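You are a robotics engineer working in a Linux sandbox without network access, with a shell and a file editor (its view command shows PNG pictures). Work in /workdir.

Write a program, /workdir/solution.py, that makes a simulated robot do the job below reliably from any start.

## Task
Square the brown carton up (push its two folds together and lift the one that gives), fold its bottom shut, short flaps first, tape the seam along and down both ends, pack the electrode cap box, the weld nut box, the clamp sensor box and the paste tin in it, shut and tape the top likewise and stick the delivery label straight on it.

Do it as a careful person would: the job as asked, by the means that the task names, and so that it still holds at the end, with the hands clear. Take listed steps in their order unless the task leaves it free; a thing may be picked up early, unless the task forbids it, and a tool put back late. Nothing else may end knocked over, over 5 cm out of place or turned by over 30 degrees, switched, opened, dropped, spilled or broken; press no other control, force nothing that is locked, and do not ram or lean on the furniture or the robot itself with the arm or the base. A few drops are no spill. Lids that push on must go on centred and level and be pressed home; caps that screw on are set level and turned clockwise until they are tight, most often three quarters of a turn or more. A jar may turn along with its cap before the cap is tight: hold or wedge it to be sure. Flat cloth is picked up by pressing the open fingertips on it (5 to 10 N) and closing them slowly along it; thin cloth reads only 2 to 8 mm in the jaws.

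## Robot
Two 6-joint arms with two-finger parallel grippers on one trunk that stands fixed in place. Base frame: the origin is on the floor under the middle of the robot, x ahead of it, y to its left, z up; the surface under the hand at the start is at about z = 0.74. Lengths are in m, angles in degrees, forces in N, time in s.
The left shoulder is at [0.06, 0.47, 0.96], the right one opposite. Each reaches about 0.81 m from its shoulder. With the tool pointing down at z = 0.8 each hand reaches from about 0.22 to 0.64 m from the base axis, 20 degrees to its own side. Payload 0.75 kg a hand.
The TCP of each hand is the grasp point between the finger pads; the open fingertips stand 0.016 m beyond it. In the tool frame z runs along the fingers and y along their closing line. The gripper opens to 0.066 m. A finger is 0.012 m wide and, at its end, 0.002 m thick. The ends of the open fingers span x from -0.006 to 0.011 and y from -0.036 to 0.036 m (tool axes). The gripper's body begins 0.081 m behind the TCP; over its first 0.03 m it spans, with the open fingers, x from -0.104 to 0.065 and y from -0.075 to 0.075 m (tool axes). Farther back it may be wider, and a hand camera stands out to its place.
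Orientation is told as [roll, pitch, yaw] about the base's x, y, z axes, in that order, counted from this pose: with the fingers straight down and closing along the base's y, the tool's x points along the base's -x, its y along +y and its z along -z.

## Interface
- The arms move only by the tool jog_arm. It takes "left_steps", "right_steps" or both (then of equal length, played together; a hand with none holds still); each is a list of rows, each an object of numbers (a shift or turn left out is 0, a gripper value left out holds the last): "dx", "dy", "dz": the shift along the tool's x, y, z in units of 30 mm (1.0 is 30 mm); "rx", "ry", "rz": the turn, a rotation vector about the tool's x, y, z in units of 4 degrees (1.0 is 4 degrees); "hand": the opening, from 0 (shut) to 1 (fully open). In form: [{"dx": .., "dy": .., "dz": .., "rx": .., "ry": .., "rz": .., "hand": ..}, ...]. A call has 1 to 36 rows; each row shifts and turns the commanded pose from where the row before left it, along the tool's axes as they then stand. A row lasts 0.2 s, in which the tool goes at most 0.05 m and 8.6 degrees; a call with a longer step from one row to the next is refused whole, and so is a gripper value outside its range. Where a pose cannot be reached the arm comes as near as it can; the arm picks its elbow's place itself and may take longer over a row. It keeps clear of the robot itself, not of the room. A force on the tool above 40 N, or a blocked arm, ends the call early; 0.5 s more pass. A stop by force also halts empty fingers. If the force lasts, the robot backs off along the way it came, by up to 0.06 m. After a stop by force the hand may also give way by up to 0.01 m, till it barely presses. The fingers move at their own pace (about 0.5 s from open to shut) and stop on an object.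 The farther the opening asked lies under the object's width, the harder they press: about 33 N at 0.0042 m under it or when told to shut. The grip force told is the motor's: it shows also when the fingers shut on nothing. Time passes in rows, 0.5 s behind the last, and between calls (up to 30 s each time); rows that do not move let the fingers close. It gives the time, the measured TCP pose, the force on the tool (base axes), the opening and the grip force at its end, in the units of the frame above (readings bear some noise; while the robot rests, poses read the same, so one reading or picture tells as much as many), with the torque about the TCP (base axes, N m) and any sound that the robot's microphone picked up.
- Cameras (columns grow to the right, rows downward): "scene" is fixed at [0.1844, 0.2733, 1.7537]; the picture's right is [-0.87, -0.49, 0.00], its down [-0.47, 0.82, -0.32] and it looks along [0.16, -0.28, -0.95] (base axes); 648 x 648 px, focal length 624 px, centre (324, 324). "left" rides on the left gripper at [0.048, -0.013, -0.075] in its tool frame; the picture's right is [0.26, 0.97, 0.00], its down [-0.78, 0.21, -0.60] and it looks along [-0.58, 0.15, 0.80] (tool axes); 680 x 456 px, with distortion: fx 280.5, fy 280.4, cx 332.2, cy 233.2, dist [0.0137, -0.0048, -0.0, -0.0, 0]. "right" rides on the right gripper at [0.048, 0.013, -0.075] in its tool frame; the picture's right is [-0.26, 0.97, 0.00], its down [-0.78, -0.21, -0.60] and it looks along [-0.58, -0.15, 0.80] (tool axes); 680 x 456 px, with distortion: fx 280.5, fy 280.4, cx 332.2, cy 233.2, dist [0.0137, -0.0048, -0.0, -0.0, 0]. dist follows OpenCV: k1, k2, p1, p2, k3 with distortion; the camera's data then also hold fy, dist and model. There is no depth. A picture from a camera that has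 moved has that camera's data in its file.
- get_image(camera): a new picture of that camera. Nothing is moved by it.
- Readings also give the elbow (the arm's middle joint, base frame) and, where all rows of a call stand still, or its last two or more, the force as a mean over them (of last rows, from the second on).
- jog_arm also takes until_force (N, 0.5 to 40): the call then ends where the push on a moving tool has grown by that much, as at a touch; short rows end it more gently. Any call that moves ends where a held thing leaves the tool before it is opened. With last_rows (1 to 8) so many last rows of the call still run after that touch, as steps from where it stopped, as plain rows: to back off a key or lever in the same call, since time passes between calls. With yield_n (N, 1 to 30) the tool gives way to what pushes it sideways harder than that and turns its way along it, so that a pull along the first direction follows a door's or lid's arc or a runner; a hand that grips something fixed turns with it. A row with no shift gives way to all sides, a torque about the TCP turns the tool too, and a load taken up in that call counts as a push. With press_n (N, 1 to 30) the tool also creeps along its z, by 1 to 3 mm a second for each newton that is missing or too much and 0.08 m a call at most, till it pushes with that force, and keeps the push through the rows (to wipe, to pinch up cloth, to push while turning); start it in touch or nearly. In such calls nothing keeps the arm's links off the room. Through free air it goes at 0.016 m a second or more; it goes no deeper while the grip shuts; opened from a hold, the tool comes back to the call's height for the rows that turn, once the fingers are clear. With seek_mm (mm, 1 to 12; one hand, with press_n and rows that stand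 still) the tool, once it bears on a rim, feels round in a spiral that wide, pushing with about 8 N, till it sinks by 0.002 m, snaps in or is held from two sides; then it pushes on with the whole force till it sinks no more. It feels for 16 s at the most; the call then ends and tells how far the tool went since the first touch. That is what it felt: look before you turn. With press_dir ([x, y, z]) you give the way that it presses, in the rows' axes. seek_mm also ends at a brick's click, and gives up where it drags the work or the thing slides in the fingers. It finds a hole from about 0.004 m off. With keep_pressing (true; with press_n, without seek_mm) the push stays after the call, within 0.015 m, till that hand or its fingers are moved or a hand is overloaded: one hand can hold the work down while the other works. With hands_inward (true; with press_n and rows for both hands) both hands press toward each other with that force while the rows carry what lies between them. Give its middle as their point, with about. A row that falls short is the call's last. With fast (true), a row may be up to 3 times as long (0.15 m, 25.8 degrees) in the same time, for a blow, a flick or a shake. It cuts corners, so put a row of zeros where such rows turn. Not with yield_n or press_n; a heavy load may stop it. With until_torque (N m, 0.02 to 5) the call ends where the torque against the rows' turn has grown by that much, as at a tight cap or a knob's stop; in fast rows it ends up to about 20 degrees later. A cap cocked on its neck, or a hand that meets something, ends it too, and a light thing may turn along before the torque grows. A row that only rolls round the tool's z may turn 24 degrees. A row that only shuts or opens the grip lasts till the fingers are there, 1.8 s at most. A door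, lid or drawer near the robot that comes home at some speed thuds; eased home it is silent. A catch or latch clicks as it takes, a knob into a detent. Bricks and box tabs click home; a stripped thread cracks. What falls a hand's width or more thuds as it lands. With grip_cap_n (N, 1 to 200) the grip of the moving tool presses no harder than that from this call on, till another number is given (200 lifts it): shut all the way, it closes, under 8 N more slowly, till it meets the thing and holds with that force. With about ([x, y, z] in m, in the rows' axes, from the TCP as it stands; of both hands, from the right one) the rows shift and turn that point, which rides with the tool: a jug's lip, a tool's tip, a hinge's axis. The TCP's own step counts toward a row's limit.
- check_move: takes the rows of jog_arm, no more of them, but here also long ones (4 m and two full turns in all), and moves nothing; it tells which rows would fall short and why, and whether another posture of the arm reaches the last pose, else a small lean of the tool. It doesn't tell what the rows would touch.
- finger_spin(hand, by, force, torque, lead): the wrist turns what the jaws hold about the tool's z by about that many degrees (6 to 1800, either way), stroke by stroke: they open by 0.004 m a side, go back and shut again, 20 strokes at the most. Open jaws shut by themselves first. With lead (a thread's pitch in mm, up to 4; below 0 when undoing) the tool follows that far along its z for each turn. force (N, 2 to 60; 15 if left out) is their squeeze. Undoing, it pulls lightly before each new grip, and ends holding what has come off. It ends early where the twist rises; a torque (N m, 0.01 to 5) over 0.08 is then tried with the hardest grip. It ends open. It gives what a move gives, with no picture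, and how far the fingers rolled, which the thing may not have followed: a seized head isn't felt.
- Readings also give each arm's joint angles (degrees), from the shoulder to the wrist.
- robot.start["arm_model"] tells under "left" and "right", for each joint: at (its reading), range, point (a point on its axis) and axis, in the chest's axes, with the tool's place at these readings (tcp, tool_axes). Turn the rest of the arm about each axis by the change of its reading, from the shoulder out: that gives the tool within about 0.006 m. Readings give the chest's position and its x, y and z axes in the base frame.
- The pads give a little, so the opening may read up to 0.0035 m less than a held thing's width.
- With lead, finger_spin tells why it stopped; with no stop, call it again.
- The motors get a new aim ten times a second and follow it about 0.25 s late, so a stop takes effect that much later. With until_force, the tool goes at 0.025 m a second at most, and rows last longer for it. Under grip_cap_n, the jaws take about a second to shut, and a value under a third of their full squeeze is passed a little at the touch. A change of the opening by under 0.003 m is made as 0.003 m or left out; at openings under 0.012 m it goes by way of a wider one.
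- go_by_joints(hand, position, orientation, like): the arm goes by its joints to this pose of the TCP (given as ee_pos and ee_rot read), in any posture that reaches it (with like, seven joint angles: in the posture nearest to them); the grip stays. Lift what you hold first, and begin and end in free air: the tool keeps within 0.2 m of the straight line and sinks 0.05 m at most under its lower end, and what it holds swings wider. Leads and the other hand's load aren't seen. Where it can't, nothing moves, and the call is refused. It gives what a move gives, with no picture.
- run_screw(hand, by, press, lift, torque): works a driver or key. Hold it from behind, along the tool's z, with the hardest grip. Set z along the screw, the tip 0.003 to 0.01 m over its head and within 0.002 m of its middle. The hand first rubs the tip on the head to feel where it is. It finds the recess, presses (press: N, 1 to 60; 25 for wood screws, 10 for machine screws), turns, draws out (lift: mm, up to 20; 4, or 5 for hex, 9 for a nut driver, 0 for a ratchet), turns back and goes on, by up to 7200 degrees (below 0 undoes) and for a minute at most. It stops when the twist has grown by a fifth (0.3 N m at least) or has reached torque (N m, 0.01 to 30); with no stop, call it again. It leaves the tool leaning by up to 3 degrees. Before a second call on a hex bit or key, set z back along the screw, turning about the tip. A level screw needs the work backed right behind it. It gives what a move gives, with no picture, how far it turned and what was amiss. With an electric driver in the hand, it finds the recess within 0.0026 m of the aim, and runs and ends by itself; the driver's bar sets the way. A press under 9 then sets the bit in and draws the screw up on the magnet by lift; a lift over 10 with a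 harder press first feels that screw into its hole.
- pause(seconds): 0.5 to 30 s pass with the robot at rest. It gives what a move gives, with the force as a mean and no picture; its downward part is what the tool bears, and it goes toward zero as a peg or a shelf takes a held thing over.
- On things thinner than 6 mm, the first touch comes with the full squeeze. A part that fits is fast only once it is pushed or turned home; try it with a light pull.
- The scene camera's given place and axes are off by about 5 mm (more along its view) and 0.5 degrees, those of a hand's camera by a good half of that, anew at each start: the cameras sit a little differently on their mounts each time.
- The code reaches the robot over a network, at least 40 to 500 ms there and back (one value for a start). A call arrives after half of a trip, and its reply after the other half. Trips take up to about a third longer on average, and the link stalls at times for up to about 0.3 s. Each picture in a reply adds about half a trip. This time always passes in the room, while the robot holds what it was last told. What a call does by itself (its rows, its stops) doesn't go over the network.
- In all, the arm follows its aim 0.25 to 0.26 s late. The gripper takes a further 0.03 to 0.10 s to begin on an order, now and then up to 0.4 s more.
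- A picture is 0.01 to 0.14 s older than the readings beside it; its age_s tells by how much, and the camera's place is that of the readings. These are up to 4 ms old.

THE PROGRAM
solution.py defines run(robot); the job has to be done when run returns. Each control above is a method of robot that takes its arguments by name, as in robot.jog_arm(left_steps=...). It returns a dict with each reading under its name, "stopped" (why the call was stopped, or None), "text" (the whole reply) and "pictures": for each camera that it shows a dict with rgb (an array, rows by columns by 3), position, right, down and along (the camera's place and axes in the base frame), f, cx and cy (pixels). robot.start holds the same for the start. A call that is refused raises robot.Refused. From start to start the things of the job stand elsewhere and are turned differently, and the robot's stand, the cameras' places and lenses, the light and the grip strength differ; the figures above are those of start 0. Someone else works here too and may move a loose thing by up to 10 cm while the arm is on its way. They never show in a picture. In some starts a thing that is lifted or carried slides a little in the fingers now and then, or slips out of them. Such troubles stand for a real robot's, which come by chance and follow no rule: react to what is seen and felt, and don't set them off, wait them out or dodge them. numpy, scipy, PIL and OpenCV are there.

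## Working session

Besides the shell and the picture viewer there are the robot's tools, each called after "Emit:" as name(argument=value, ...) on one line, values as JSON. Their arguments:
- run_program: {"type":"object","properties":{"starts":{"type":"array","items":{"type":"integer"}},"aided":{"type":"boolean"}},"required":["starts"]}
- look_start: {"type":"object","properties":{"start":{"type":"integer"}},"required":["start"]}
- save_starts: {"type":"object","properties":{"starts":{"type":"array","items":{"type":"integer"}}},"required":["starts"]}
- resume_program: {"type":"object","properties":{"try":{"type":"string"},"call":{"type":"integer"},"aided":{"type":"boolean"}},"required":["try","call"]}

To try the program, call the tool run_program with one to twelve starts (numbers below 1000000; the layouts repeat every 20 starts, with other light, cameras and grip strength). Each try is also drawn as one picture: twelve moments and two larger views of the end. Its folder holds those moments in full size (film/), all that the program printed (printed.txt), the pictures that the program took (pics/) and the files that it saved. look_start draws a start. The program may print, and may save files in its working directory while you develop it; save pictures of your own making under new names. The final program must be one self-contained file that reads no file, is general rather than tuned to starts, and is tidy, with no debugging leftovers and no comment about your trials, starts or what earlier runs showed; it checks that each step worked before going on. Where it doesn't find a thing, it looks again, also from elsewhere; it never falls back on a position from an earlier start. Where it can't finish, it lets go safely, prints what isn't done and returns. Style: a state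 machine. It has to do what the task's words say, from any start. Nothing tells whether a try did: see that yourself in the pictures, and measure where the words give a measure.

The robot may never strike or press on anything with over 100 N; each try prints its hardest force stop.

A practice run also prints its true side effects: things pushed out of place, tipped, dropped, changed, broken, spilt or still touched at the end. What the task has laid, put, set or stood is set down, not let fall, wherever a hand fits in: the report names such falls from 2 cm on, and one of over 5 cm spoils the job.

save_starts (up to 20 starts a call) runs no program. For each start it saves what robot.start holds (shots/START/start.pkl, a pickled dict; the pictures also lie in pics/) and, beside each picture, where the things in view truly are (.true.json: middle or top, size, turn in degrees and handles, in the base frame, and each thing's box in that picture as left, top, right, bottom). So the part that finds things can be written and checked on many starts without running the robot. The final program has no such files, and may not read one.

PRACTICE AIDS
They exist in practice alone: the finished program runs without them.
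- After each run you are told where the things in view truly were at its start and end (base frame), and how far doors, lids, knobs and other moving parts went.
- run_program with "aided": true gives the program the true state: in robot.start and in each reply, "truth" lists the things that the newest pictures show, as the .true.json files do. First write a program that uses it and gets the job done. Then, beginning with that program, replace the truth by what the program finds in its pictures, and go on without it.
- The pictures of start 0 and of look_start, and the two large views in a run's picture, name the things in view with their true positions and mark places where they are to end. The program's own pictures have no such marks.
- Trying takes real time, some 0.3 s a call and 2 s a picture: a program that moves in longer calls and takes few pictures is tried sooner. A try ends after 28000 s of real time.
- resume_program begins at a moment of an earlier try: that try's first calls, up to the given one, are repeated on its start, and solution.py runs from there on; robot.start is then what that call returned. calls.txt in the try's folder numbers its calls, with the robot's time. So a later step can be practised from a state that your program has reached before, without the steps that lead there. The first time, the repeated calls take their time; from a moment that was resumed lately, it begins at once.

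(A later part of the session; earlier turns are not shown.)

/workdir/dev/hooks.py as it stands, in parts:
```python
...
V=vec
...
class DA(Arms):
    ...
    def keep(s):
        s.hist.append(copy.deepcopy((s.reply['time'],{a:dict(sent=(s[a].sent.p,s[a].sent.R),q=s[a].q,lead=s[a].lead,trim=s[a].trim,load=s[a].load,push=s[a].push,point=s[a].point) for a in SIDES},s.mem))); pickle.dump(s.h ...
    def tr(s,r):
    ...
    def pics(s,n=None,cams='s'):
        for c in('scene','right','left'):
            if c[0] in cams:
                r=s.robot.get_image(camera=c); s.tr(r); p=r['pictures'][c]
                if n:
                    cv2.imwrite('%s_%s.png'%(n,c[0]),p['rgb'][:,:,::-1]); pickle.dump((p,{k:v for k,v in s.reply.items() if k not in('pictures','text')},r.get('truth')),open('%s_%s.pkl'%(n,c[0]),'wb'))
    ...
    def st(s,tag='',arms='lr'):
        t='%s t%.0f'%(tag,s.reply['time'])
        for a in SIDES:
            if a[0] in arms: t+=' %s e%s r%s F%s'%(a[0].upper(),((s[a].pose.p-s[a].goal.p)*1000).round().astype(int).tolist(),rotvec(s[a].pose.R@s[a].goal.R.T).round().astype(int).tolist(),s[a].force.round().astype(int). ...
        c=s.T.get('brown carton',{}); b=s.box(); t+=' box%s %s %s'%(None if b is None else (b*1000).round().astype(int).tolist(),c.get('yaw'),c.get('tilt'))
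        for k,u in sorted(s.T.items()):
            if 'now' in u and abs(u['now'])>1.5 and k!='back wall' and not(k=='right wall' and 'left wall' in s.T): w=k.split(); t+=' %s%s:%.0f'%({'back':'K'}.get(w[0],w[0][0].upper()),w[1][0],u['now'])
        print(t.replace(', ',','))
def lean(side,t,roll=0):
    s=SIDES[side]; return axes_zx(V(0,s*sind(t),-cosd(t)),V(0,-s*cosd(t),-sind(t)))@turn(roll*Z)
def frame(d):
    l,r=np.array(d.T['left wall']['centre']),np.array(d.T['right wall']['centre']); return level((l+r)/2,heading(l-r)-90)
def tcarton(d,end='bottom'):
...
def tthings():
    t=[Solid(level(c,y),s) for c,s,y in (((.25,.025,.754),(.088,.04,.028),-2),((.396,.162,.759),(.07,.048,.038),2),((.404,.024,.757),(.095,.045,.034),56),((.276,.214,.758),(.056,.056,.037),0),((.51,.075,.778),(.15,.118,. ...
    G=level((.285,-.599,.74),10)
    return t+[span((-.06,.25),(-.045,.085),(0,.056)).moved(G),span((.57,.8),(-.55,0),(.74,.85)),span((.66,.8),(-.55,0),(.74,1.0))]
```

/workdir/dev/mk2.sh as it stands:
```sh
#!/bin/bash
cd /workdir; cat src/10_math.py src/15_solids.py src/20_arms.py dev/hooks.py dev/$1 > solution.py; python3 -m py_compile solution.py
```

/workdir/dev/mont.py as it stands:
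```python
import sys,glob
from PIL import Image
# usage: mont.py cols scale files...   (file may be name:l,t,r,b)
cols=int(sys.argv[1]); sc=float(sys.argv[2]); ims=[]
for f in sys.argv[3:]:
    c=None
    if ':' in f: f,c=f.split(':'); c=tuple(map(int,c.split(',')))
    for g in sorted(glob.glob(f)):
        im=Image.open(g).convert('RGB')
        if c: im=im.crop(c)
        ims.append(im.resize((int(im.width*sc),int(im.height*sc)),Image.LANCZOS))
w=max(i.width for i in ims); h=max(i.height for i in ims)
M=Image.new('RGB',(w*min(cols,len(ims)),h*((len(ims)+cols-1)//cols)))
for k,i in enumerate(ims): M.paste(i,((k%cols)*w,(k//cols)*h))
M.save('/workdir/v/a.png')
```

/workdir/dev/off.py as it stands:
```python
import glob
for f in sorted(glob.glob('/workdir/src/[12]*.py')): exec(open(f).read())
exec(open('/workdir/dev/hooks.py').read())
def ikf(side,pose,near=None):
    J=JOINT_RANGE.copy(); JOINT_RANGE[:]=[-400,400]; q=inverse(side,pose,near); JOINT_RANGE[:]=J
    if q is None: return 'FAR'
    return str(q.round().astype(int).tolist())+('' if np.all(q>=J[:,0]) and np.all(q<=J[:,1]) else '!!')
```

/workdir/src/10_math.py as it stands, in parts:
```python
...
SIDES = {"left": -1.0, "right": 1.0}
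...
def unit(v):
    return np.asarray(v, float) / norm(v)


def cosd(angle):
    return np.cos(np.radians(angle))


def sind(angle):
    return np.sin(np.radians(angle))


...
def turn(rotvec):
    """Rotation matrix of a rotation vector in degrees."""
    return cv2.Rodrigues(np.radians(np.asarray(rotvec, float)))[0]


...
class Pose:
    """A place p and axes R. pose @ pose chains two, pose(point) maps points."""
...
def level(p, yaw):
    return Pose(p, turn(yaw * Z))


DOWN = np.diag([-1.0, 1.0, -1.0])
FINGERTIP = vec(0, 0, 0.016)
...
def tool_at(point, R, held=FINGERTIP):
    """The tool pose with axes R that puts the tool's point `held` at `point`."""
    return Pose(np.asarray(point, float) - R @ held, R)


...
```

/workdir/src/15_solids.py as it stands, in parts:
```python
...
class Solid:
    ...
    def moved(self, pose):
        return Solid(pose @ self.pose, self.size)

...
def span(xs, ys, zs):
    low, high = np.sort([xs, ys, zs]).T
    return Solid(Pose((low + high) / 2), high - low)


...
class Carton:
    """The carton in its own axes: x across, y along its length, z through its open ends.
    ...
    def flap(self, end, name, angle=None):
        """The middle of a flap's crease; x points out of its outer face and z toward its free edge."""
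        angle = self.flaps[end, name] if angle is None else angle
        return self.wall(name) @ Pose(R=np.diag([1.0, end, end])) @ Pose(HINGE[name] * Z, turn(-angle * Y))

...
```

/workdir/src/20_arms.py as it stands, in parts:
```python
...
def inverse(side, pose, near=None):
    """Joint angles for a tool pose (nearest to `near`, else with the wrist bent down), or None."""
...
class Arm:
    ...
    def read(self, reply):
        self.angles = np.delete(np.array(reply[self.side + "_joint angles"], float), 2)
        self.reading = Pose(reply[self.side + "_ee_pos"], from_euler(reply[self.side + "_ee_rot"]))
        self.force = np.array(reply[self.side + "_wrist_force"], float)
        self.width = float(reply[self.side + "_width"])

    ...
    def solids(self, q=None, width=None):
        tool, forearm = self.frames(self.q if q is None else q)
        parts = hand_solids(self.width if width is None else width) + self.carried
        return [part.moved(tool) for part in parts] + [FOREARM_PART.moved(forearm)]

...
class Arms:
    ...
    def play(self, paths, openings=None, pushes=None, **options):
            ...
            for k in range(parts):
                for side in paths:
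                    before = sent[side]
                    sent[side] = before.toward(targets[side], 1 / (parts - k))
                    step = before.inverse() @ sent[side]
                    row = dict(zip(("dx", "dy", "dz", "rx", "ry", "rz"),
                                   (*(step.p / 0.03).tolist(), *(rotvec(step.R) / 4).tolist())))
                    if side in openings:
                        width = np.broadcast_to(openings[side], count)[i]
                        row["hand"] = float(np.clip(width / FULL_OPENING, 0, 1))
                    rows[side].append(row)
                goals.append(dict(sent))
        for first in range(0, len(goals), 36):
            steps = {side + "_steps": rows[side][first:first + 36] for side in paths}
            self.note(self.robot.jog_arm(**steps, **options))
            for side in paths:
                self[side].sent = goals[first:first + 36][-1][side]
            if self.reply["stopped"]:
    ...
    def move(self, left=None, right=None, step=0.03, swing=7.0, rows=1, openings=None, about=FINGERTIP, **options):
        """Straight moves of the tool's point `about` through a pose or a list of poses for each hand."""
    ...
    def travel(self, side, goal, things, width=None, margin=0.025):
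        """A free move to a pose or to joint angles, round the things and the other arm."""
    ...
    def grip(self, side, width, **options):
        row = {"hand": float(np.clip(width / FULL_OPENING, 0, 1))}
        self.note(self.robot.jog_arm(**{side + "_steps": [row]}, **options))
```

Emit:
resume_program(try="031_start7", call=71, aided=true)

```text
start 7: the program ran to its end; ended at 181 s after 32 calls; force stops 4, the hardest at 49 N; side effects: spares back bottom is still touched; picture: runs/036_start7/film.png
truly, at the start (base frame, m): brown carton middle [0.335, -0.165, 0.742], turned -90.0 degrees; electrode cap box middle [0.25, 0.025, 0.754], turned -2.0 degrees; brown carton inside top [0.29, -0.165, 0.828], turned -90.0 degrees; weld nut box middle [0.396, 0.162, 0.759], turned -178.0 degrees; clamp sensor box middle [0.402, 0.024, 0.757], turned 55.0 degrees; paste tin middle [0.276, 0.214, 0.758], turned 58.0 degrees; delivery label middle [0.5, 0.075, 0.815], turned -90.0 degrees; brown carton back top flap middle [0.429, -0.335, 0.752], turned to 0.0 degrees (shut 90.0, open 0.0); brown carton back wall middle [0.335, -0.335, 0.752], turned to 178.0 degrees (shut 90.0, open 0.0); leaflet middle [0.669, -0.27, 0.873], turned -90.0 degrees; brown carton front top flap middle [0.429, -0.165, 0.742], turned to 0.0 degrees (shut 90.0, open 0.0); brown carton left top flap middle [0.425, -0.13, 0.749], turned to 0.0 degrees (shut 90.0, open 0.0); brown carton left wall middle [0.335, -0.13, 0.749], turned to 2.0 degrees (shut 90.0, open 0.0); brown carton back bottom flap middle [0.241, -0.335, 0.752], turned to 0.0 degrees (shut 90.0, open 0.0); red tape gun middle [0.374, -0.566, 0.769], turned 10.0 degrees; brown carton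 front bottom flap middle [0.241, -0.165, 0.742], turned to 0.0 degrees (shut 90.0, open 0.0)
truly, at the end (base frame, m): brown carton middle [0.309, -0.145, 0.876], turned -127.0 degrees; brown carton inside top [0.378, -0.197, 0.921], turned -127.0 degrees; weld nut box middle [0.396, 0.162, 0.759], turned -178.0 degrees; clamp sensor box middle [0.404, 0.024, 0.757], turned 56.0 degrees; paste tin middle [0.276, 0.214, 0.758], turned 58.0 degrees; delivery label middle [0.5, 0.075, 0.815], turned -90.0 degrees; brown carton front bottom flap middle [0.31, -0.146, 0.97], turned to 1.4 degrees (shut 90.0, open 0.0); brown carton back bottom flap middle [0.448, -0.246, 0.97], turned to 2.5 degrees (shut 90.0, open 0.0); brown carton left bottom flap middle [0.429, -0.131, 0.94], turned to 67.1 degrees (shut 90.0, open 0.0); brown carton right bottom flap middle [0.33, -0.261, 0.938], turned to 70.3 degrees (shut 90.0, open 0.0); brown carton back wall middle [0.449, -0.247, 0.876], turned to 89.1 degrees (shut 90.0, open 0.0); brown carton left wall middle [0.452, -0.099, 0.876], turned to 90.9 degrees (shut 90.0, open 0.0); brown carton right wall middle [0.306, -0.293, 0.876], turned to 90.9 degrees (shut 90.0, open 0.0); brown carton back top flap middle [0.449, -0.247, 0.783], turned to 0.0 degrees (shut 90.0, open 0.0); brown carton left top flap middle [0.452, -0.099, 0.787], turned to -0.0 degrees (shut 90.0, open 0.0); brown carton right top flap middle [0.306, -0.293, 0.787], turned to -0.0 degrees (shut 90.0, open 0.0)
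truly, parts that move: brown carton back top flap turns from 90 (shut) to 0 (open) degrees: 0 at the start, 0 to 2.7 on the way, 0 at the end; brown carton back wall turns from 90 (shut) to 0 (open) degrees: 178 at the start, 89.1 to 178 on the way, 89.1 at the end; brown carton front top flap turns from 90 (shut) to 0 (open) degrees: 0 at the start, -2.3 to 9.6 on the way, 1.2 at the end; brown carton left top flap turns from 90 (shut) to 0 (open) degrees: 0 at the start, 0 to 0 on the way, -0 at the end; brown carton left wall turns from 90 (shut) to 0 (open) degrees: 2 at the start, 2 to 90.9 on the way, 90.9 at the end; brown carton back bottom flap turns from 90 (shut) to 0 (open) degrees: 0 at the start, -1.5 to 6.6 on the way, 2.5 at the end; brown carton front bottom flap turns from 90 (shut) to 0 (open) degrees: 0 at the start, -1.4 to 7.8 on the way, 1.4 at the end; brown carton left bottom flap turns from 90 (shut) to 0 (open) degrees: 67.3 at the start, 67.1 to 75.5 on the way, 67.1 at the end
34,-192,876] -87.0 90 Kt:3 Lb:75 Lw:88 Rb:79
10 t152 L e[-3,0,1] r[0,0,0] F[-6,6,1] R e[4,1,8] r[1,-1,-1] F[2,0,14] box[337,-193,876] -87.0 90 Fb:3 Ft:-2 Lb:75 Lw:88 Rb:80
20 t153 L e[-9,-2,2] r[0,0,-1] F[-9,7,2] R e[5,0,8] r[1,-1,-2] F[3,1,14] box[338,-194,876] -87.0 90 Fb:6 Ft:-2 Lb:75 Lw:89 Rb:80
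35 t155 L e[-22,-7,3] r[0,0,-2] F[-11,11,5] R e[6,0,8] r[1,-1,-3] F[3,0,14] box[338,-194,876] -87.0 90 Fb:7 Ft:-2 Lb:76 Lw:89 Rb:80
50 t156 L e[-35,-11,1] r[0,0,-3] F[-12,9,6] R e[7,0,8] r[1,-1,-3] F[3,1,12] box[340,-194,876] -87.0 90 Fb:8 Ft:-2 Lb:76 Lw:89 Rb:80
closed t158 L e[21,9,-5] r[0,0,2] F[-1,3,4] R e[0,0,-1] r[0,0,0] F[0,0,2] box[390,-199,876] -102.0 90 Lb:67 Lw:91 Rb:71
out t160 L e[20,8,-5] r[0,0,2] F[-1,3,2] R e[-2,-2,-2] r[0,0,0] F[-1,0,-7] box[389,-199,876] -102.0 90 Lb:67 Lw:91 Rb:71
90 t162 L e[0,6,-15] r[2,1,0] F[-4,13,2] R e[-1,-1,0] r[0,0,0] F[-1,-1,-6] box[390,-200,876] -102.0 90 Lb:67 Lw:91 Rb:71
pre t166 L e[0,5,-15] r[2,1,0] F[-2,7,3] R e[-3,8,21] r[2,-2,0] F[12,5,14] box[391,-196,876] -102.0 90 Kb:2 Lb:67 Lw:89 Rb:71
20 t168 L e[-9,1,-14] r[2,1,-1] F[-5,8,3] R e[0,2,20] r[2,-3,0] F[18,4,16] box[376,-204,876] -105.0 90 Kb:7 Ft:6 Lb:67 Lw:90 Rb:71
35 t170 L e[-17,-2,-15] r[2,1,-1] F[-6,9,3] R e[5,-1,23] r[3,-4,0] F[19,3,22] box[366,-208,876] -106.0 90 Kb:7 Ft:10 Lb:67 Lw:90 Rb:71
  NOTE stopped in row 3 (right hand): the force on the tool passed its limit at 40 N (the readings are from after the stop); the commanded pose is now the measured one
50 t171 L e[0,0,0] r[0,0,0] F[-1,3,-1] R e[0,0,0] r[0,0,0] F[0,0,2] box[359,-207,876] -107.0 90 Kb:6 Lb:67 Lw:90 Rb:71
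  NOTE stopped in row 5 (right hand): the force on the tool passed its limit at 40 N (the readings are from after the stop); the commanded pose is now the measured one
70 t173 L e[0,0,0] r[0,0,0] F[-1,4,0] R e[0,0,0] r[0,0,0] F[-10,-4,2] box[352,-208,876] -108.0 90 Kb:5 Fb:2 Ft:3 Lb:67 Lw:90 Rb:71
  NOTE stopped in row 3 (right hand): the force on the tool passed its limit at 47 N (the readings are from after the stop); the commanded pose is now the measured one
90 t175 L e[0,0,0] r[0,0,0] F[-1,3,-2] R e[0,0,0] r[0,0,0] F[-1,0,2] box[352,-207,876] -108.0 90 Kb:6 Fb:2 Ft:2 Lb:67 Lw:90 Rb:71
  NOTE stopped in row 4 (right hand): the force on the tool passed its limit at 49 N (the readings are from after the stop); the commanded pose is now the measured one
rest t180 L e[0,0,14] r[-1,0,0] F[3,-16,-4] R e[1,-2,-1] r[-1,0,0] F[-2,-1,0] box[379,-196,876] -127.0 90 Kb:2 Lb:67 Lw:91 Rb:70
```

```bash
cd /workdir; head -7 runs/036_start7/printed.txt; python3 dev/mont.py 2 1 runs/036_start7/a_s.png:100,170,500,570 runs/036_start7/a_r.png
```

```text
[ 0.3325 -0.191   0.876 ]
70 w0.0593/0.0603 t142 R e[-1,0,1] r[0,-1,0] F[2,2,7] box[332,-192,876] -87.0 90 Lb:68 Lw:88 Rb:74
75 w0.0529/0.0557 t144 R e[0,1,2] r[0,-1,0] F[5,4,12] box[332,-192,876] -87.0 90 Lb:68 Lw:88 Rb:72
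80 w0.0485/0.0525 t145 R e[0,1,5] r[0,-1,0] F[5,4,15] box[334,-192,876] -87.0 90 Kt:2 Lb:67 Lw:88 Rb:72
85 w0.0458/0.0505 t147 R e[1,1,9] r[1,-1,0] F[2,0,16] box[334,-192,876] -87.0 90 Kt:2 Lb:70 Lw:88 Rb:74
90 w0.0418/0.0499 t148 R e[2,1,8] r[1,-1,0] F[2,0,19] box[334,-192,876] -87.0 90 Kt:3 Lb:75 Lw:88 Rb:79
10 t152 L e[-3,0,1] r[0,0,0] F[-6,6,1] R e[4,1,8] r[1,-1,-1] F[2,0,14] box[337,-193,876] -87.0 90 Fb:3 Ft:-2 Lb:75 Lw:88 Rb:80
```

View /workdir/v/a.png

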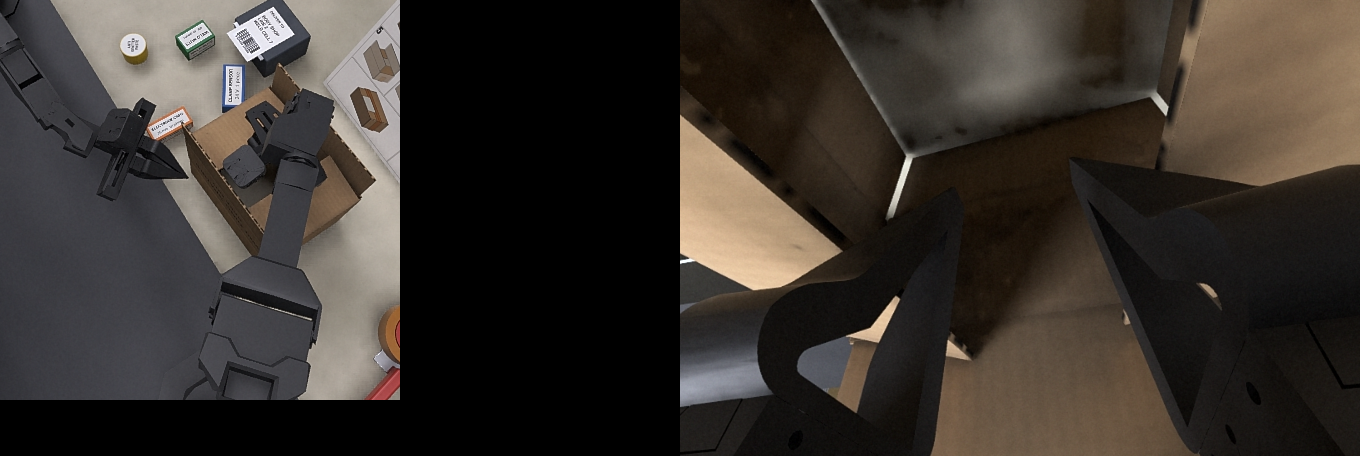

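```bash
cd /workdir; python3 - <<'E'
s=open('src/20_arms.py').read()
s=s.replace("""                        width = np.broadcast_to(openings[side], count)[i]
""","""                        widths = np.atleast_1d(openings[side])
                        width = np.interp((i + 1) / count, np.linspace(0, 1, len(widths)), widths)
""")
open('src/20_arms.py','w').write(s)
E
cat > dev/e15.py <<'E'
def run(robot):
    d=DA(robot,7,30)
    d.pics(); B=frame(d); print(B.p)
    W=lambda: tcarton(d).solids()+tthings()
    R0={'left':0,'right':180}; SG={'left':1,'right':-1}
    def c(a,rho,w,r=0.035,off=0.004,xp=0.053,out=0):
        o={}
        for n,s in SIDES.items():
            p=V(s*(0.087-xp),-s*0.122,0.047)+r*V(0,s*sind(a),cosd(a))+off*V(0,-s*cosd(a),sind(a))+V(0,-s*out,out*0.4)
            o[n]=B@tool_at(p,lean(n,62,R0[n]-rho),V(0,SG[n]*(w/2+0.001),0.016))
        return o
    def go(L,**k): return d.move(**{n:[o[n] for o in L] for n in SIDES},**k)
    def both(v): return {n:v for n in SIDES}
    def push(f): return {n:B.R@V(0,s*f[0],f[1]) for n,s in SIDES.items()}
    for n in SIDES: d.travel(n,c(0,0,0.066,r=0.05,off=0.03)[n],W(),0.066)
    go([c(0,0,0.066,r=0.05,off=0.008)],step=0.01); d.st('pre')
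    go([c(a,0,0.066,r=np.interp(a,[0,90],[0.05,0.035])) for a in range(7,46,7)],pushes=push((4,-3))); d.st(42)
    go([c(a,0,0.066,r=np.interp(a,[0,90],[0.05,0.035])) for a in range(49,100,7)],pushes=push((0,-6))); d.st(98)
    for rho in (30,45,60,75,90): go([c(98,rho,0.066,off=0.002)],swing=5); d.st('rho%d'%rho)
    d.pics('a','slr')
    for w in (0.055,0.045,0.035,0.028): go([c(98,90,w,off=0.002)],rows=3,openings=both(w)); d.st('w%.3f %.3f %.3f'%(w,d.left.width,d.right.width))
    d.pics('b','slr')
    go([c(98,90,0.066,off=0.002)],rows=6,openings=both([0.028,0.066])); d.st('open')
    go([c(90,90,0.066,off=0.006)],rows=2,pushes=push((0,0))); d.st('lift')
    go([c(90,90,0.066,off=0.006,out=0.09)],step=0.01); d.st('out'); d.pics('c')
E
dev/mk2.sh e15.py; python3 - <<'E'
exec(open('/workdir/dev/off.py').read())
B=level((0.3325,-0.191,0.876),3)
import textwrap
s=open('/workdir/dev/e15.py').read(); exec(textwrap.dedent(s[s.index("    R0="):s.index("    def go(")]))
for o in (c(0,0,.066,.05,.03),c(98,0,.066),c(98,90,.066),c(98,90,.03),c(90,90,.066,out=.09)): print([ikf(n,p) for n,p in o.items()])
E
```

```text
['[60, 12, 111, 96, 24, -110]', '[-9, 11, 113, 60, 84, 54]']
['[64, 27, 99, 106, 21, -118]', '[1, 16, 118, 68, 72, 49]']
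['[61, 28, 90, 84, 23, -7]', '[4, 7, 124, 68, 72, -37]']
['[60, 29, 93, 92, 23, -15]', '[2, 9, 125, 69, 72, -41]']
['[55, 12, 108, 85, 28, -11]', '[-12, 4, 119, 59, 87, -35]']
```

Emit:
resume_program(try="030_start7", call=53, aided=true)

```text
start 7: the program ran to its end; ended at 122 s after 25 calls; force stops 0; side effects: spares right bottom is still touched; picture: runs/037_start7/film.png
truly, at the start (base frame, m): brown carton middle [0.335, -0.165, 0.742], turned -90.0 degrees; electrode cap box middle [0.25, 0.025, 0.754], turned -2.0 degrees; brown carton inside top [0.29, -0.165, 0.828], turned -90.0 degrees; weld nut box middle [0.396, 0.162, 0.759], turned -178.0 degrees; clamp sensor box middle [0.402, 0.024, 0.757], turned 55.0 degrees; paste tin middle [0.276, 0.214, 0.758], turned 58.0 degrees; delivery label middle [0.5, 0.075, 0.815], turned -90.0 degrees; brown carton back top flap middle [0.429, -0.335, 0.752], turned to 0.0 degrees (shut 90.0, open 0.0); brown carton back wall middle [0.335, -0.335, 0.752], turned to 178.0 degrees (shut 90.0, open 0.0); leaflet middle [0.669, -0.27, 0.873], turned -90.0 degrees; brown carton front top flap middle [0.429, -0.165, 0.742], turned to 0.0 degrees (shut 90.0, open 0.0); brown carton left top flap middle [0.425, -0.13, 0.749], turned to 0.0 degrees (shut 90.0, open 0.0); brown carton left wall middle [0.335, -0.13, 0.749], turned to 2.0 degrees (shut 90.0, open 0.0); brown carton back bottom flap middle [0.241, -0.335, 0.752], turned to 0.0 degrees (shut 90.0, open 0.0); red tape gun middle [0.374, -0.566, 0.769], turned 10.0 degrees; brown carton front bottom flap middle [0.241, -0.165, 0.742], turned to 0.0 degrees (shut 90.0, open 0.0)
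truly, at the end (base frame, m): brown carton middle [0.267, -0.317, 0.89], turned -69.0 degrees; electrode cap box middle [0.25, 0.025, 0.754], turned -2.0 degrees; brown carton inside top [0.344, -0.282, 0.939], turned -69.0 degrees; weld nut box middle [0.396, 0.162, 0.759], turned -178.0 degrees; clamp sensor box middle [0.404, 0.024, 0.757], turned 56.0 degrees; paste tin middle [0.276, 0.214, 0.758], turned 58.0 degrees; delivery label middle [0.5, 0.075, 0.815], turned -90.0 degrees; brown carton right bottom flap middle [0.373, -0.357, 0.966], turned to 71.1 degrees (shut 90.0, open 0.0); brown carton right wall middle [0.392, -0.402, 0.911], turned to 87.8 degrees (shut 90.0, open 0.0); brown carton back bottom flap middle [0.423, -0.251, 0.993], turned to 0.0 degrees (shut 90.0, open 0.0); brown carton front bottom flap middle [0.259, -0.307, 0.983], turned to 0.1 degrees (shut 90.0, open 0.0); brown carton back wall middle [0.432, -0.261, 0.9], turned to 92.2 degrees (shut 90.0, open 0.0); brown carton left bottom flap middle [0.312, -0.202, 0.955], turned to 54.6 degrees (shut 90.0, open 0.0); brown carton right top flap middle [0.4, -0.412, 0.822], turned to -0.0 degrees (shut 90.0, open 0.0); brown carton left wall middle [0.307, -0.176, 0.879], turned to 87.8 degrees (shut 90.0, open 0.0); brown carton back top flap middle [0.44, -0.271, 0.807], turned to -0.1 degrees (shut 90.0, open 0.0)
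truly, parts that move: brown carton back top flap turns from 90 (shut) to 0 (open) degrees: 0 at the start, -0.1 to 4.6 on the way, -0.1 at the end; brown carton back wall turns from 90 (shut) to 0 (open) degrees: 178 at the start, 91.9 to 178 on the way, 92.2 at the end; brown carton front top flap turns from 90 (shut) to 0 (open) degrees: 0 at the start, 0 to 0.2 on the way, 0.2 at the end; brown carton left top flap turns from 90 (shut) to 0 (open) degrees: 0 at the start, 0 to 0 on the way, 0 at the end; brown carton left wall turns from 90 (shut) to 0 (open) degrees: 2 at the start, 2 to 88.1 on the way, 87.8 at the end; brown carton back bottom flap turns from 90 (shut) to 0 (open) degrees: 0 at the start, 0 to 0 on the way, 0 at the end; brown carton front bottom flap turns from 90 (shut) to 0 (open) degrees: 0 at the start, 0 to 0.1 on the way, 0.1 at the end; brown carton right wall turns from 90 (shut) to 0 (open) degrees: 87.5 at the start, 87.5 to 88.1 on the way, 87.8 at the end
[ 0.333 -0.191  0.876]
pre t94 L e[0,2,-1] r[0,0,0] F[-5,9,1] R e[0,0,1] r[0,0,0] F[12,-3,-2] box[333,-191,876] -88.0 90 Lw:88
42 t96 L e[0,1,-2] r[0,0,0] F[-5,17,6] R e[1,-5,0] r[0,0,0] F[3,-7,7] box[334,-193,876] -72.0 90 Lb:29 Lw:88 Rb:27
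98 t98 L e[0,-2,10] r[-1,0,0] F[2,-4,13] R e[1,1,3] r[0,-1,0] F[4,0,14] box[335,-193,876] -72.0 90 Lb:89 Lw:88 Rb:94
rho30 t100 L e[5,0,5] r[0,-3,-1] F[0,0,8] R e[-1,2,4] r[0,2,-2] F[5,0,10] box[337,-192,876] -72.0 90 Kt:2 Lb:100 Lw:88 Rb:91
rho45 t102 L e[9,1,7] r[0,-3,-1] F[-1,2,9] R e[-2,3,5] r[0,2,-1] F[4,1,11] box[340,-192,876] -72.0 90 Kt:3 Lb:96 Lw:88 Rb:91
rho60 t103 L e[13,3,6] r[0,-3,0] F[-1,4,10] R e[-3,4,5] r[0,2,-1] F[3,0,13] box[341,-190,876] -72.0 90 Kt:4 Lb:95 Lw:88 Rb:91
rho75 t105 L e[16,5,4] r[0,-2,1] F[0,5,8] R e[-4,4,4] r[0,1,0] F[2,-1,13] box[342,-190,876] -71.0 90 Kt:5 Lb:94 Lw:88 Rb:90
rho90 t106 L e[9,3,2] r[0,-1,1] F[1,1,8] R e[-3,4,2] r[0,1,0] F[6,3,6] box[339,-192,876] -69.0 90 Lb:95 Lw:88 Rb:92
w0.055 0.053 0.053 t109 L e[8,2,2] r[0,0,1] F[4,-9,9] R e[-2,4,1] r[0,0,0] F[-1,0,15] box[339,-192,876] -68.0 90 Lb:95 Lw:88 Rb:93
w0.045 0.044 0.043 t110 L e[8,1,3] r[0,0,1] F[6,-9,9] R e[-2,4,1] r[0,0,0] F[0,1,15] box[340,-192,876] -68.0 90 Lb:93 Lw:88 Rb:93
w0.035 0.033 0.034 t112 L e[7,1,3] r[0,0,1] F[5,-10,8] R e[-2,5,1] r[0,0,0] F[-1,1,14] box[340,-191,876] -68.0 90 Lb:92 Lw:88 Rb:93
w0.028 0.027 0.026 t114 L e[7,1,2] r[0,0,1] F[6,-9,10] R e[-2,5,1] r[0,0,1] F[0,3,13] box[340,-191,876] -68.0 90 Lb:95 Lw:88 Rb:93
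open t117 L e[4,2,3] r[0,0,0] F[-1,4,3] R e[-4,4,1] r[0,0,1] F[-3,2,3] box[338,-192,876] -68.0 90 Lb:94 Lw:88 Rb:93
lift t118 L e[3,1,3] r[0,0,0] F[1,-1,-5] R e[-4,2,-2] r[0,1,1] F[0,1,-8] box[337,-194,877] -68.0 90 Lb:74 Lw:88 Rb:87
out t121 L e[-1,0,-1] r[0,0,0] F[6,-10,-4] R e[-2,1,-1] r[0,0,0] F[0,2,-7] box[350,-289,895] -70.0 87 Lb:55 Lw:88 Rb:71
```

```bash
cd /workdir; python3 - <<'E'
s=open('dev/e15.py').read()
s=s.replace("R0={'left':0,'right':180}; SG={'left':1,'right':-1}","R0=0").replace("p=V(s*(0.087-xp)","p=V(-(0.087-xp)").replace("lean(n,62,R0[n]-rho),V(0,SG[n]*","lean(n,62,s*rho),V(0,-s*")
open('dev/e15.py','w').write(s)
E
dev/mk2.sh e15.py
```

```text
(no output)
```

Emit:
resume_program(try="030_start7", call=53, aided=true)

```text
start 7: the program ran to its end; ended at 127 s after 25 calls; force stops 0; side effects: none; picture: runs/038_start7/film.png
truly, at the start (base frame, m): brown carton middle [0.335, -0.165, 0.742], turned -90.0 degrees; electrode cap box middle [0.25, 0.025, 0.754], turned -2.0 degrees; brown carton inside top [0.29, -0.165, 0.828], turned -90.0 degrees; weld nut box middle [0.396, 0.162, 0.759], turned -178.0 degrees; clamp sensor box middle [0.402, 0.024, 0.757], turned 55.0 degrees; paste tin middle [0.276, 0.214, 0.758], turned 58.0 degrees; delivery label middle [0.5, 0.075, 0.815], turned -90.0 degrees; brown carton back top flap middle [0.429, -0.335, 0.752], turned to 0.0 degrees (shut 90.0, open 0.0); brown carton back wall middle [0.335, -0.335, 0.752], turned to 178.0 degrees (shut 90.0, open 0.0); leaflet middle [0.669, -0.27, 0.873], turned -90.0 degrees; brown carton front top flap middle [0.429, -0.165, 0.742], turned to 0.0 degrees (shut 90.0, open 0.0); brown carton left top flap middle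 [0.425, -0.13, 0.749], turned to 0.0 degrees (shut 90.0, open 0.0); brown carton left wall middle [0.335, -0.13, 0.749], turned to 2.0 degrees (shut 90.0, open 0.0); brown carton back bottom flap middle [0.241, -0.335, 0.752], turned to 0.0 degrees (shut 90.0, open 0.0); red tape gun middle [0.374, -0.566, 0.769], turned 10.0 degrees; brown carton front bottom flap middle [0.241, -0.165, 0.742], turned to 0.0 degrees (shut 90.0, open 0.0)
truly, at the end (base frame, m): brown carton middle [0.231, -0.197, 0.876], turned -88.0 degrees; electrode cap box middle [0.25, 0.025, 0.754], turned -2.0 degrees; brown carton inside top [0.318, -0.193, 0.921], turned -88.0 degrees; weld nut box middle [0.396, 0.162, 0.759], turned -178.0 degrees; clamp sensor box middle [0.404, 0.024, 0.757], turned 56.0 degrees; paste tin middle [0.276, 0.214, 0.758], turned 58.0 degrees; delivery label middle [0.5, 0.075, 0.815], turned -90.0 degrees; brown carton right bottom flap middle [0.323, -0.275, 0.928], turned to 83.8 degrees (shut 90.0, open 0.0); brown carton left bottom flap middle [0.313, -0.118, 0.924], turned to 88.6 degrees (shut 90.0, open 0.0); brown carton right wall middle [0.323, -0.318, 0.876], turned to 87.8 degrees (shut 90.0, open 0.0); brown carton left wall middle [0.313, -0.075, 0.876], turned to 87.8 degrees (shut 90.0, open 0.0); brown carton front bottom flap middle [0.259, -0.196, 0.96], turned to 39.4 degrees (shut 90.0, open 0.0); brown carton back bottom flap middle [0.406, -0.196, 0.97], turned to -1.0 degrees (shut 90.0, open 0.0); brown carton right top flap middle [0.323, -0.318, 0.787], turned to -0.0 degrees (shut 90.0, open 0.0); brown carton left top flap middle [0.313, -0.075, 0.787], turned to 0.0 degrees (shut 90.0, open 0.0); brown carton back wall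 middle [0.405, -0.196, 0.876], turned to 92.2 degrees (shut 90.0, open 0.0)
truly, parts that move: brown carton back top flap turns from 90 (shut) to 0 (open) degrees: 0 at the start, 0 to 0 on the way, 0 at the end; brown carton back wall turns from 90 (shut) to 0 (open) degrees: 178 at the start, 92 to 178 on the way, 92.2 at the end; brown carton front top flap turns from 90 (shut) to 0 (open) degrees: 0 at the start, -0.1 to 8.2 on the way, 8.2 at the end; brown carton left top flap turns from 90 (shut) to 0 (open) degrees: 0 at the start, 0 to 0 on the way, 0 at the end; brown carton left wall turns from 90 (shut) to 0 (open) degrees: 2 at the start, 2 to 88 on the way, 87.8 at the end; brown carton back bottom flap turns from 90 (shut) to 0 (open) degrees: 0 at the start, -1 to 0 on the way, -1 at the end; brown carton front bottom flap turns from 90 (shut) to 0 (open) degrees: 0 at the start, -0.4 to 75.6 on the way, 39.4 at the end; brown carton right wall turns from 90 (shut) to 0 (open) degrees: 87.5 at the start, 87.4 to 88 on the way, 87.8 at the end
[ 0.333 -0.191  0.876]
pre t98 L e[-1,1,-1] r[0,0,0] F[-4,9,0] R e[0,-1,0] r[0,0,0] F[8,-4,-2] box[333,-191,876] -88.0 90 Lw:88
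42 t100 L e[9,4,0] r[0,0,1] F[-4,16,7] R e[3,-3,1] r[0,0,-1] F[1,-9,10] box[333,-192,876] -87.0 90 Lb:33 Lw:87 Rb:31
98 t103 L e[-2,0,-1] r[0,-1,-1] F[0,0,9] R e[1,1,0] r[0,-1,0] F[4,1,10] box[330,-192,876] -87.0 90 Lb:109 Lw:88 Rb:108
rho30 t105 L e[0,-2,4] r[0,-5,-2] F[-2,1,8] R e[2,1,3] r[0,-6,3] F[-3,0,9] box[328,-192,876] -87.0 90 Fb:8 Ft:3 Lb:99 Lw:88 Rb:101
rho45 t106 L e[1,-1,6] r[0,-5,-2] F[-3,5,10] R e[1,1,4] r[0,-6,3] F[-2,-2,10] box[326,-192,876] -87.0 90 Fb:22 Ft:4 Lb:96 Lw:88 Rb:97
rho60 t108 L e[2,0,6] r[0,-3,-1] F[-2,6,10] R e[3,1,5] r[0,-5,2] F[-7,-1,15] box[326,-192,876] -87.0 90 Fb:34 Ft:4 Lb:94 Lw:88 Rb:94
rho75 t109 L e[2,0,4] r[0,-2,-1] F[-4,8,10] R e[3,0,4] r[0,-4,1] F[-6,-1,14] box[324,-192,876] -87.0 90 Fb:44 Ft:6 Lb:94 Lw:88 Rb:94
rho90 t110 L e[0,1,1] r[0,-1,0] F[-4,8,9] R e[2,-1,1] r[0,-1,0] F[-3,-1,10] box[320,-192,876] -87.0 90 Fb:52 Ft:8 Lb:95 Lw:88 Rb:95
w0.055 0.054 0.054 t114 L e[-1,-1,1] r[0,0,0] F[1,-6,8] R e[-1,1,1] r[0,0,0] F[3,1,13] box[316,-193,876] -88.0 90 Fb:59 Lb:95 Lw:88 Rb:95
w0.045 0.043 0.044 t115 L e[-2,-1,0] r[0,0,0] F[1,-4,10] R e[-1,3,1] r[0,0,0] F[4,4,13] box[315,-193,876] -88.0 90 Fb:66 Lb:95 Lw:88 Rb:95
w0.035 0.035 0.034 t117 L e[-3,-2,1] r[0,0,-1] F[2,-6,10] R e[-2,3,1] r[0,0,1] F[2,2,13] box[315,-193,876] -88.0 90 Fb:71 Lb:95 Lw:88 Rb:95
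w0.028 0.027 0.027 t119 L e[-2,-2,1] r[0,0,0] F[3,-8,10] R e[-3,3,1] r[0,0,1] F[2,2,11] box[315,-194,876] -88.0 90 Fb:76 Lb:95 Lw:88 Rb:95
open t122 L e[-3,0,1] r[0,0,0] F[-3,2,3] R e[-2,3,1] r[0,0,0] F[0,3,1] box[315,-194,876] -88.0 90 Fb:52 Lb:95 Lw:88 Rb:95
lift t123 L e[-2,0,-2] r[0,0,0] F[0,-1,-6] R e[-2,1,0] r[0,0,0] F[-1,1,-6] box[318,-194,876] -88.0 90 Fb:46 Lb:89 Lw:88 Rb:85
out t126 L e[0,-1,-1] r[0,0,0] F[6,-11,-3] R e[-1,1,0] r[0,0,0] F[-1,2,-6] box[318,-196,876] -88.0 90 Fb:39 Lb:89 Lw:88 Rb:84
```

```bash
cd /workdir; tail -3 runs/038_start7/calls.txt; grep -n "def gunR" -A12 dev/lib.py; grep -n "def gunpose" -A8 dev/lib.py; cat runs/016_start7/solution.py | sed -n '/^def run/,$p'
```

```text
76 123.4 s jog_arm
77 126.3 s jog_arm
78 126.6 s get_image
197:def gunR(t,psi,lean=0):
198-    """tool orientation with gun: travel t, handle psi degrees ahead of vertical"""
199-    t=unit(t); p=np.radians(psi); z=np.cross(t,Z); return rot(t,lean)@zx(z,np.cos(p)*Z+np.sin(p)*t)
200-def gunpose(p,t,psi,sag=11,ro=V(-0.186,-0.0314,-0.008)):
201-    G=gunR(t,psi); return (np.array(p,float)-G@ro,G@rot(Y,-sag))
202-def txt(d): print('   ',[l for l in d.last['text'].split('\n') if not l.startswith(('left_','right_','chest','time','truth'))])
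203-def gs(d,tag,c='s'):
204-    d.pics(tag,c); g=d.truth.get('red tape gun'); p,R=d.pose('right'); d.st(tag,'r')
205-    print('    gun',g and (g['centre'],g['yaw'],g['tilt']),d.last['right_width'],'T',d.last['right_wrist_torque'],[k for k in d.truth if 'tape' in k and 'gun' not in k])
206-def fing(p,R,h,s):
207-    """pose with the tip of the finger on tool side s at p, for opening h"""
208-    return pt(p,R,(0,s*(0.033*h+0.001),0.016))
209-def playh(d,T,**kw):
200:def gunpose(p,t,psi,sag=11,ro=V(-0.186,-0.0314,-0.008)):
201-    G=gunR(t,psi); return (np.array(p,float)-G@ro,G@rot(Y,-sag))
202-def txt(d): print('   ',[l for l in d.last['text'].split('\n') if not l.startswith(('left_','right_','chest','time','truth'))])
203-def gs(d,tag,c='s'):
204-    d.pics(tag,c); g=d.truth.get('red tape gun'); p,R=d.pose('right'); d.st(tag,'r')
205-    print('    gun',g and (g['centre'],g['yaw'],g['tilt']),d.last['right_width'],'T',d.last['right_wrist_torque'],[k for k in d.truth if 'tape' in k and 'gun' not in k])
206-def fing(p,R,h,s):
207-    """pose with the tip of the finger on tool side s at p, for opening h"""
208-    return pt(p,R,(0,s*(0.033*h+0.001),0.016))
def run(robot):
    d=D3(robot,7)
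    u=rot(Z,10)@X; H=V(0.285,-0.599,0)+0.043*u
    d.go(right=(H+Z*0.92,rpy(0,0,10)),left=camlook('left',V(0.30,0.02,0.98),V(0.33,-0.5,0.8),-Z),hand={'right':0.7}); d.st('above')
    d.go(right=(H+Z*0.80,None)); d.st('above')
    d.go(right=(H+Z*0.757,None),v=0.01); d.st('down')
    d.grip('right',0); d.show('grip')
    d.pics('a','r')
    d.go(right=(H+Z*0.80,None),v=0.01); d.show('up')
    d.go(right=(H+Z*0.95,None),v=0.02); d.show('up')
    d.pics('b','srl'); print(d.truth['red tape gun'])
    goq(d,right=(V(0.33,-0.33,1.08),gunR(Y,0))); d.show('nose down')
    d.go(left=camlook('left',V(0.50,-0.08,0.9),V(0.33,-0.33,0.85),-Z))
    d.pics('c','srl'); print(d.truth['red tape gun'])
```

```bash
cd /workdir; cat >> dev/hooks.py <<'E'
GUN_PARTS=[span((-0.06,0.08),(-0.014,0.014),(-0.018,0.018)),span((0.073,0.181),(-0.026,0.082),(-0.03,0.026)),span((0.17,0.246),(-0.045,0.0),(-0.03,0.027))]
GRIP=Pose((0.043,0,-0.011),DOWN)@Pose(R=turn(-11*Y))
ROLLER=V(0.233,-0.0314,0.0)
def gunat(p,t,psi):
    "gun pose with roller at p"
    t=unit(t); u=-(cosd(psi)*Z+sind(psi)*t); w=-np.cross(t,Z); R=np.column_stack([u,np.cross(w,u),w]); return Pose(p-R@ROLLER,R)
E
cat > dev/e16.py <<'E'
def run(robot):
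    d=DA(robot,7,38)
    d.pics(); C=tcarton(d); B=C.pose; print(B.p)
    W=lambda: tcarton(d).solids()+tthings()
    def fl(n,a,r=0.065,off=0.004):
        if n=='left': return tool_at(C.flap(1,'front',a)(off,-0.075,r),B.R@turn(np.interp(a,[40,90],[25,0])*Z)@lean(n,np.interp(a,[40,90],[50,42])))
        return tool_at(C.flap(1,'back',a)(off,0,r),B.R@turn(np.interp(a,[0,90],[30,20])*Z)@lean(n,np.interp(a,[0,90],[58,50])))
    def arc(n,a0,a1,f):
        A=np.linspace(a0,a1,int(abs(a1-a0)/6)+2)[1:]
        d.move(**{n:[fl(n,a) for a in A]},pushes={n:-C.flap(1,'front' if n=='left' else 'back',a1).R[:,0]*f})
    print(fl('left',90)(FINGERTIP))
    d.travel('left',fl('left',35,off=0.02),W(),0); arc('left',35,70,3); d.st(70); arc('left',70,90,14); d.st(90)
    d.travel('right',fl('right',0,off=0.03),W(),0); d.move(right=fl('right',0,off=0.01),step=0.01); d.st('pre')
    for a0,a1 in ((0,20),(20,40),(40,65),(65,90)): arc('right',a0,a1,5+3*(a1==90)); d.st(a1)
    d.pics('a','sr')
    R=B.R@lean('left',42); p=fl('left',90)(FINGERTIP)
    d.move(left=[tool_at(p,turn(-6*sind(k*180/6)*B.R[:,1])@R,V(0,-0.044*k/12,0.016)) for k in range(1,7)],openings={'left':[0,0.044]},pushes={'left':-8*Z}); d.st('open')
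    d.move(left=d.left.goal,rows=2,pushes={'left':-18*Z}); d.st('press')
    d.move(right=fl('right',90,off=0.04),pushes={'right':0*Z}); d.st('handed'); d.pics('b','slr')
    G=level((0.285,-0.599,0.769),10)@Pose((0.043,0,-0.011),DOWN)
    d.travel('right',G+Z*0.07,W(),0.046); d.move(right=G,step=0.012); d.grip('right',0); print(d.right.width)
    d.right.carried=[p.moved(GRIP.inverse()) for p in GUN_PARTS]; d.right.load=(0.4,(-0.07,0.01,0))
    d.move(right=G+Z*0.12,step=0.015); d.st('lifted')
    d.travel('right',gunat(B(0,-0.17,0.01),B.R[:,1],-25)@GRIP,tcarton(d).solids()+tthings()[:5]+tthings()[6:]); d.st('there'); d.pics('c','slr'); print(d.T.get('red tape gun'))
E
dev/mk2.sh e16.py; sed -i 's/point=s\[a\].point)/point=s[a].point)/' dev/hooks.py; python3 - <<'E'
exec(open('/workdir/dev/off.py').read())
B=level((0.318,-0.196,0.876),2); C=Carton(B); print(C.flap(1,'front',90)(0,-0.075,0.065))
for y,z,ps in ((-0.17,0.01,-25),(-0.136,0.01,-25),(-0.136,0.01,-45),(-0.12,0.065,0),(0,0.065,30),(0.12,0.065,40),(0.14,0.02,60),(0.14,0.02,80)): print(y,z,ps,ikf('right',gunat(B(0,y,z),B.R[:,1],ps)@GRIP))
E
```

```text
[ 0.2934 -0.1218  0.9265]
-0.17 0.01 -25 [-18, -49, 163, 117, 28, 81]
-0.136 0.01 -25 [5, -51, 164, 172, 13, 33]!!
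-0.136 0.01 -45 [-32, -31, 169, 125, 53, 79]
-0.12 0.065 0 [56, -42, 142, -84, 53, -85]
0 0.065 30 [79, 4, 106, -83, 80, -102]
0.12 0.065 40 [83, 34, 64, -82, 87, -123]
0.14 0.02 60 [84, 62, 31, -84, 91, -148]
0.14 0.02 80 FAR
```

```bash
cd /workdir; sed -i 's/B.R\[:,1\],-25)@GRIP/B.R[:,1],0)@GRIP/; s/B(0,-0.17,0.01)/B(0,-0.155,0.01)/' dev/e16.py; dev/mk2.sh e16.py; python3 - <<'E'
exec(open('/workdir/dev/off.py').read())
B=level((0.318,-0.196,0.876),2); C=Carton(B)
for y,z,ps in ((-0.155,0.01,0),(-0.136,0.01,0),(-0.136,0.05,0),(-0.12,0.065,0)): print(y,z,ps,ikf('right',gunat(B(0,y,z),B.R[:,1],ps)@GRIP))
E
```

```text
-0.155 0.01 0 [46, -45, 154, -95, 43, -73]
-0.136 0.01 0 [52, -41, 153, -94, 49, -70]
-0.136 0.05 0 [52, -44, 146, -86, 49, -83]
-0.12 0.065 0 [56, -42, 142, -84, 53, -85]
```

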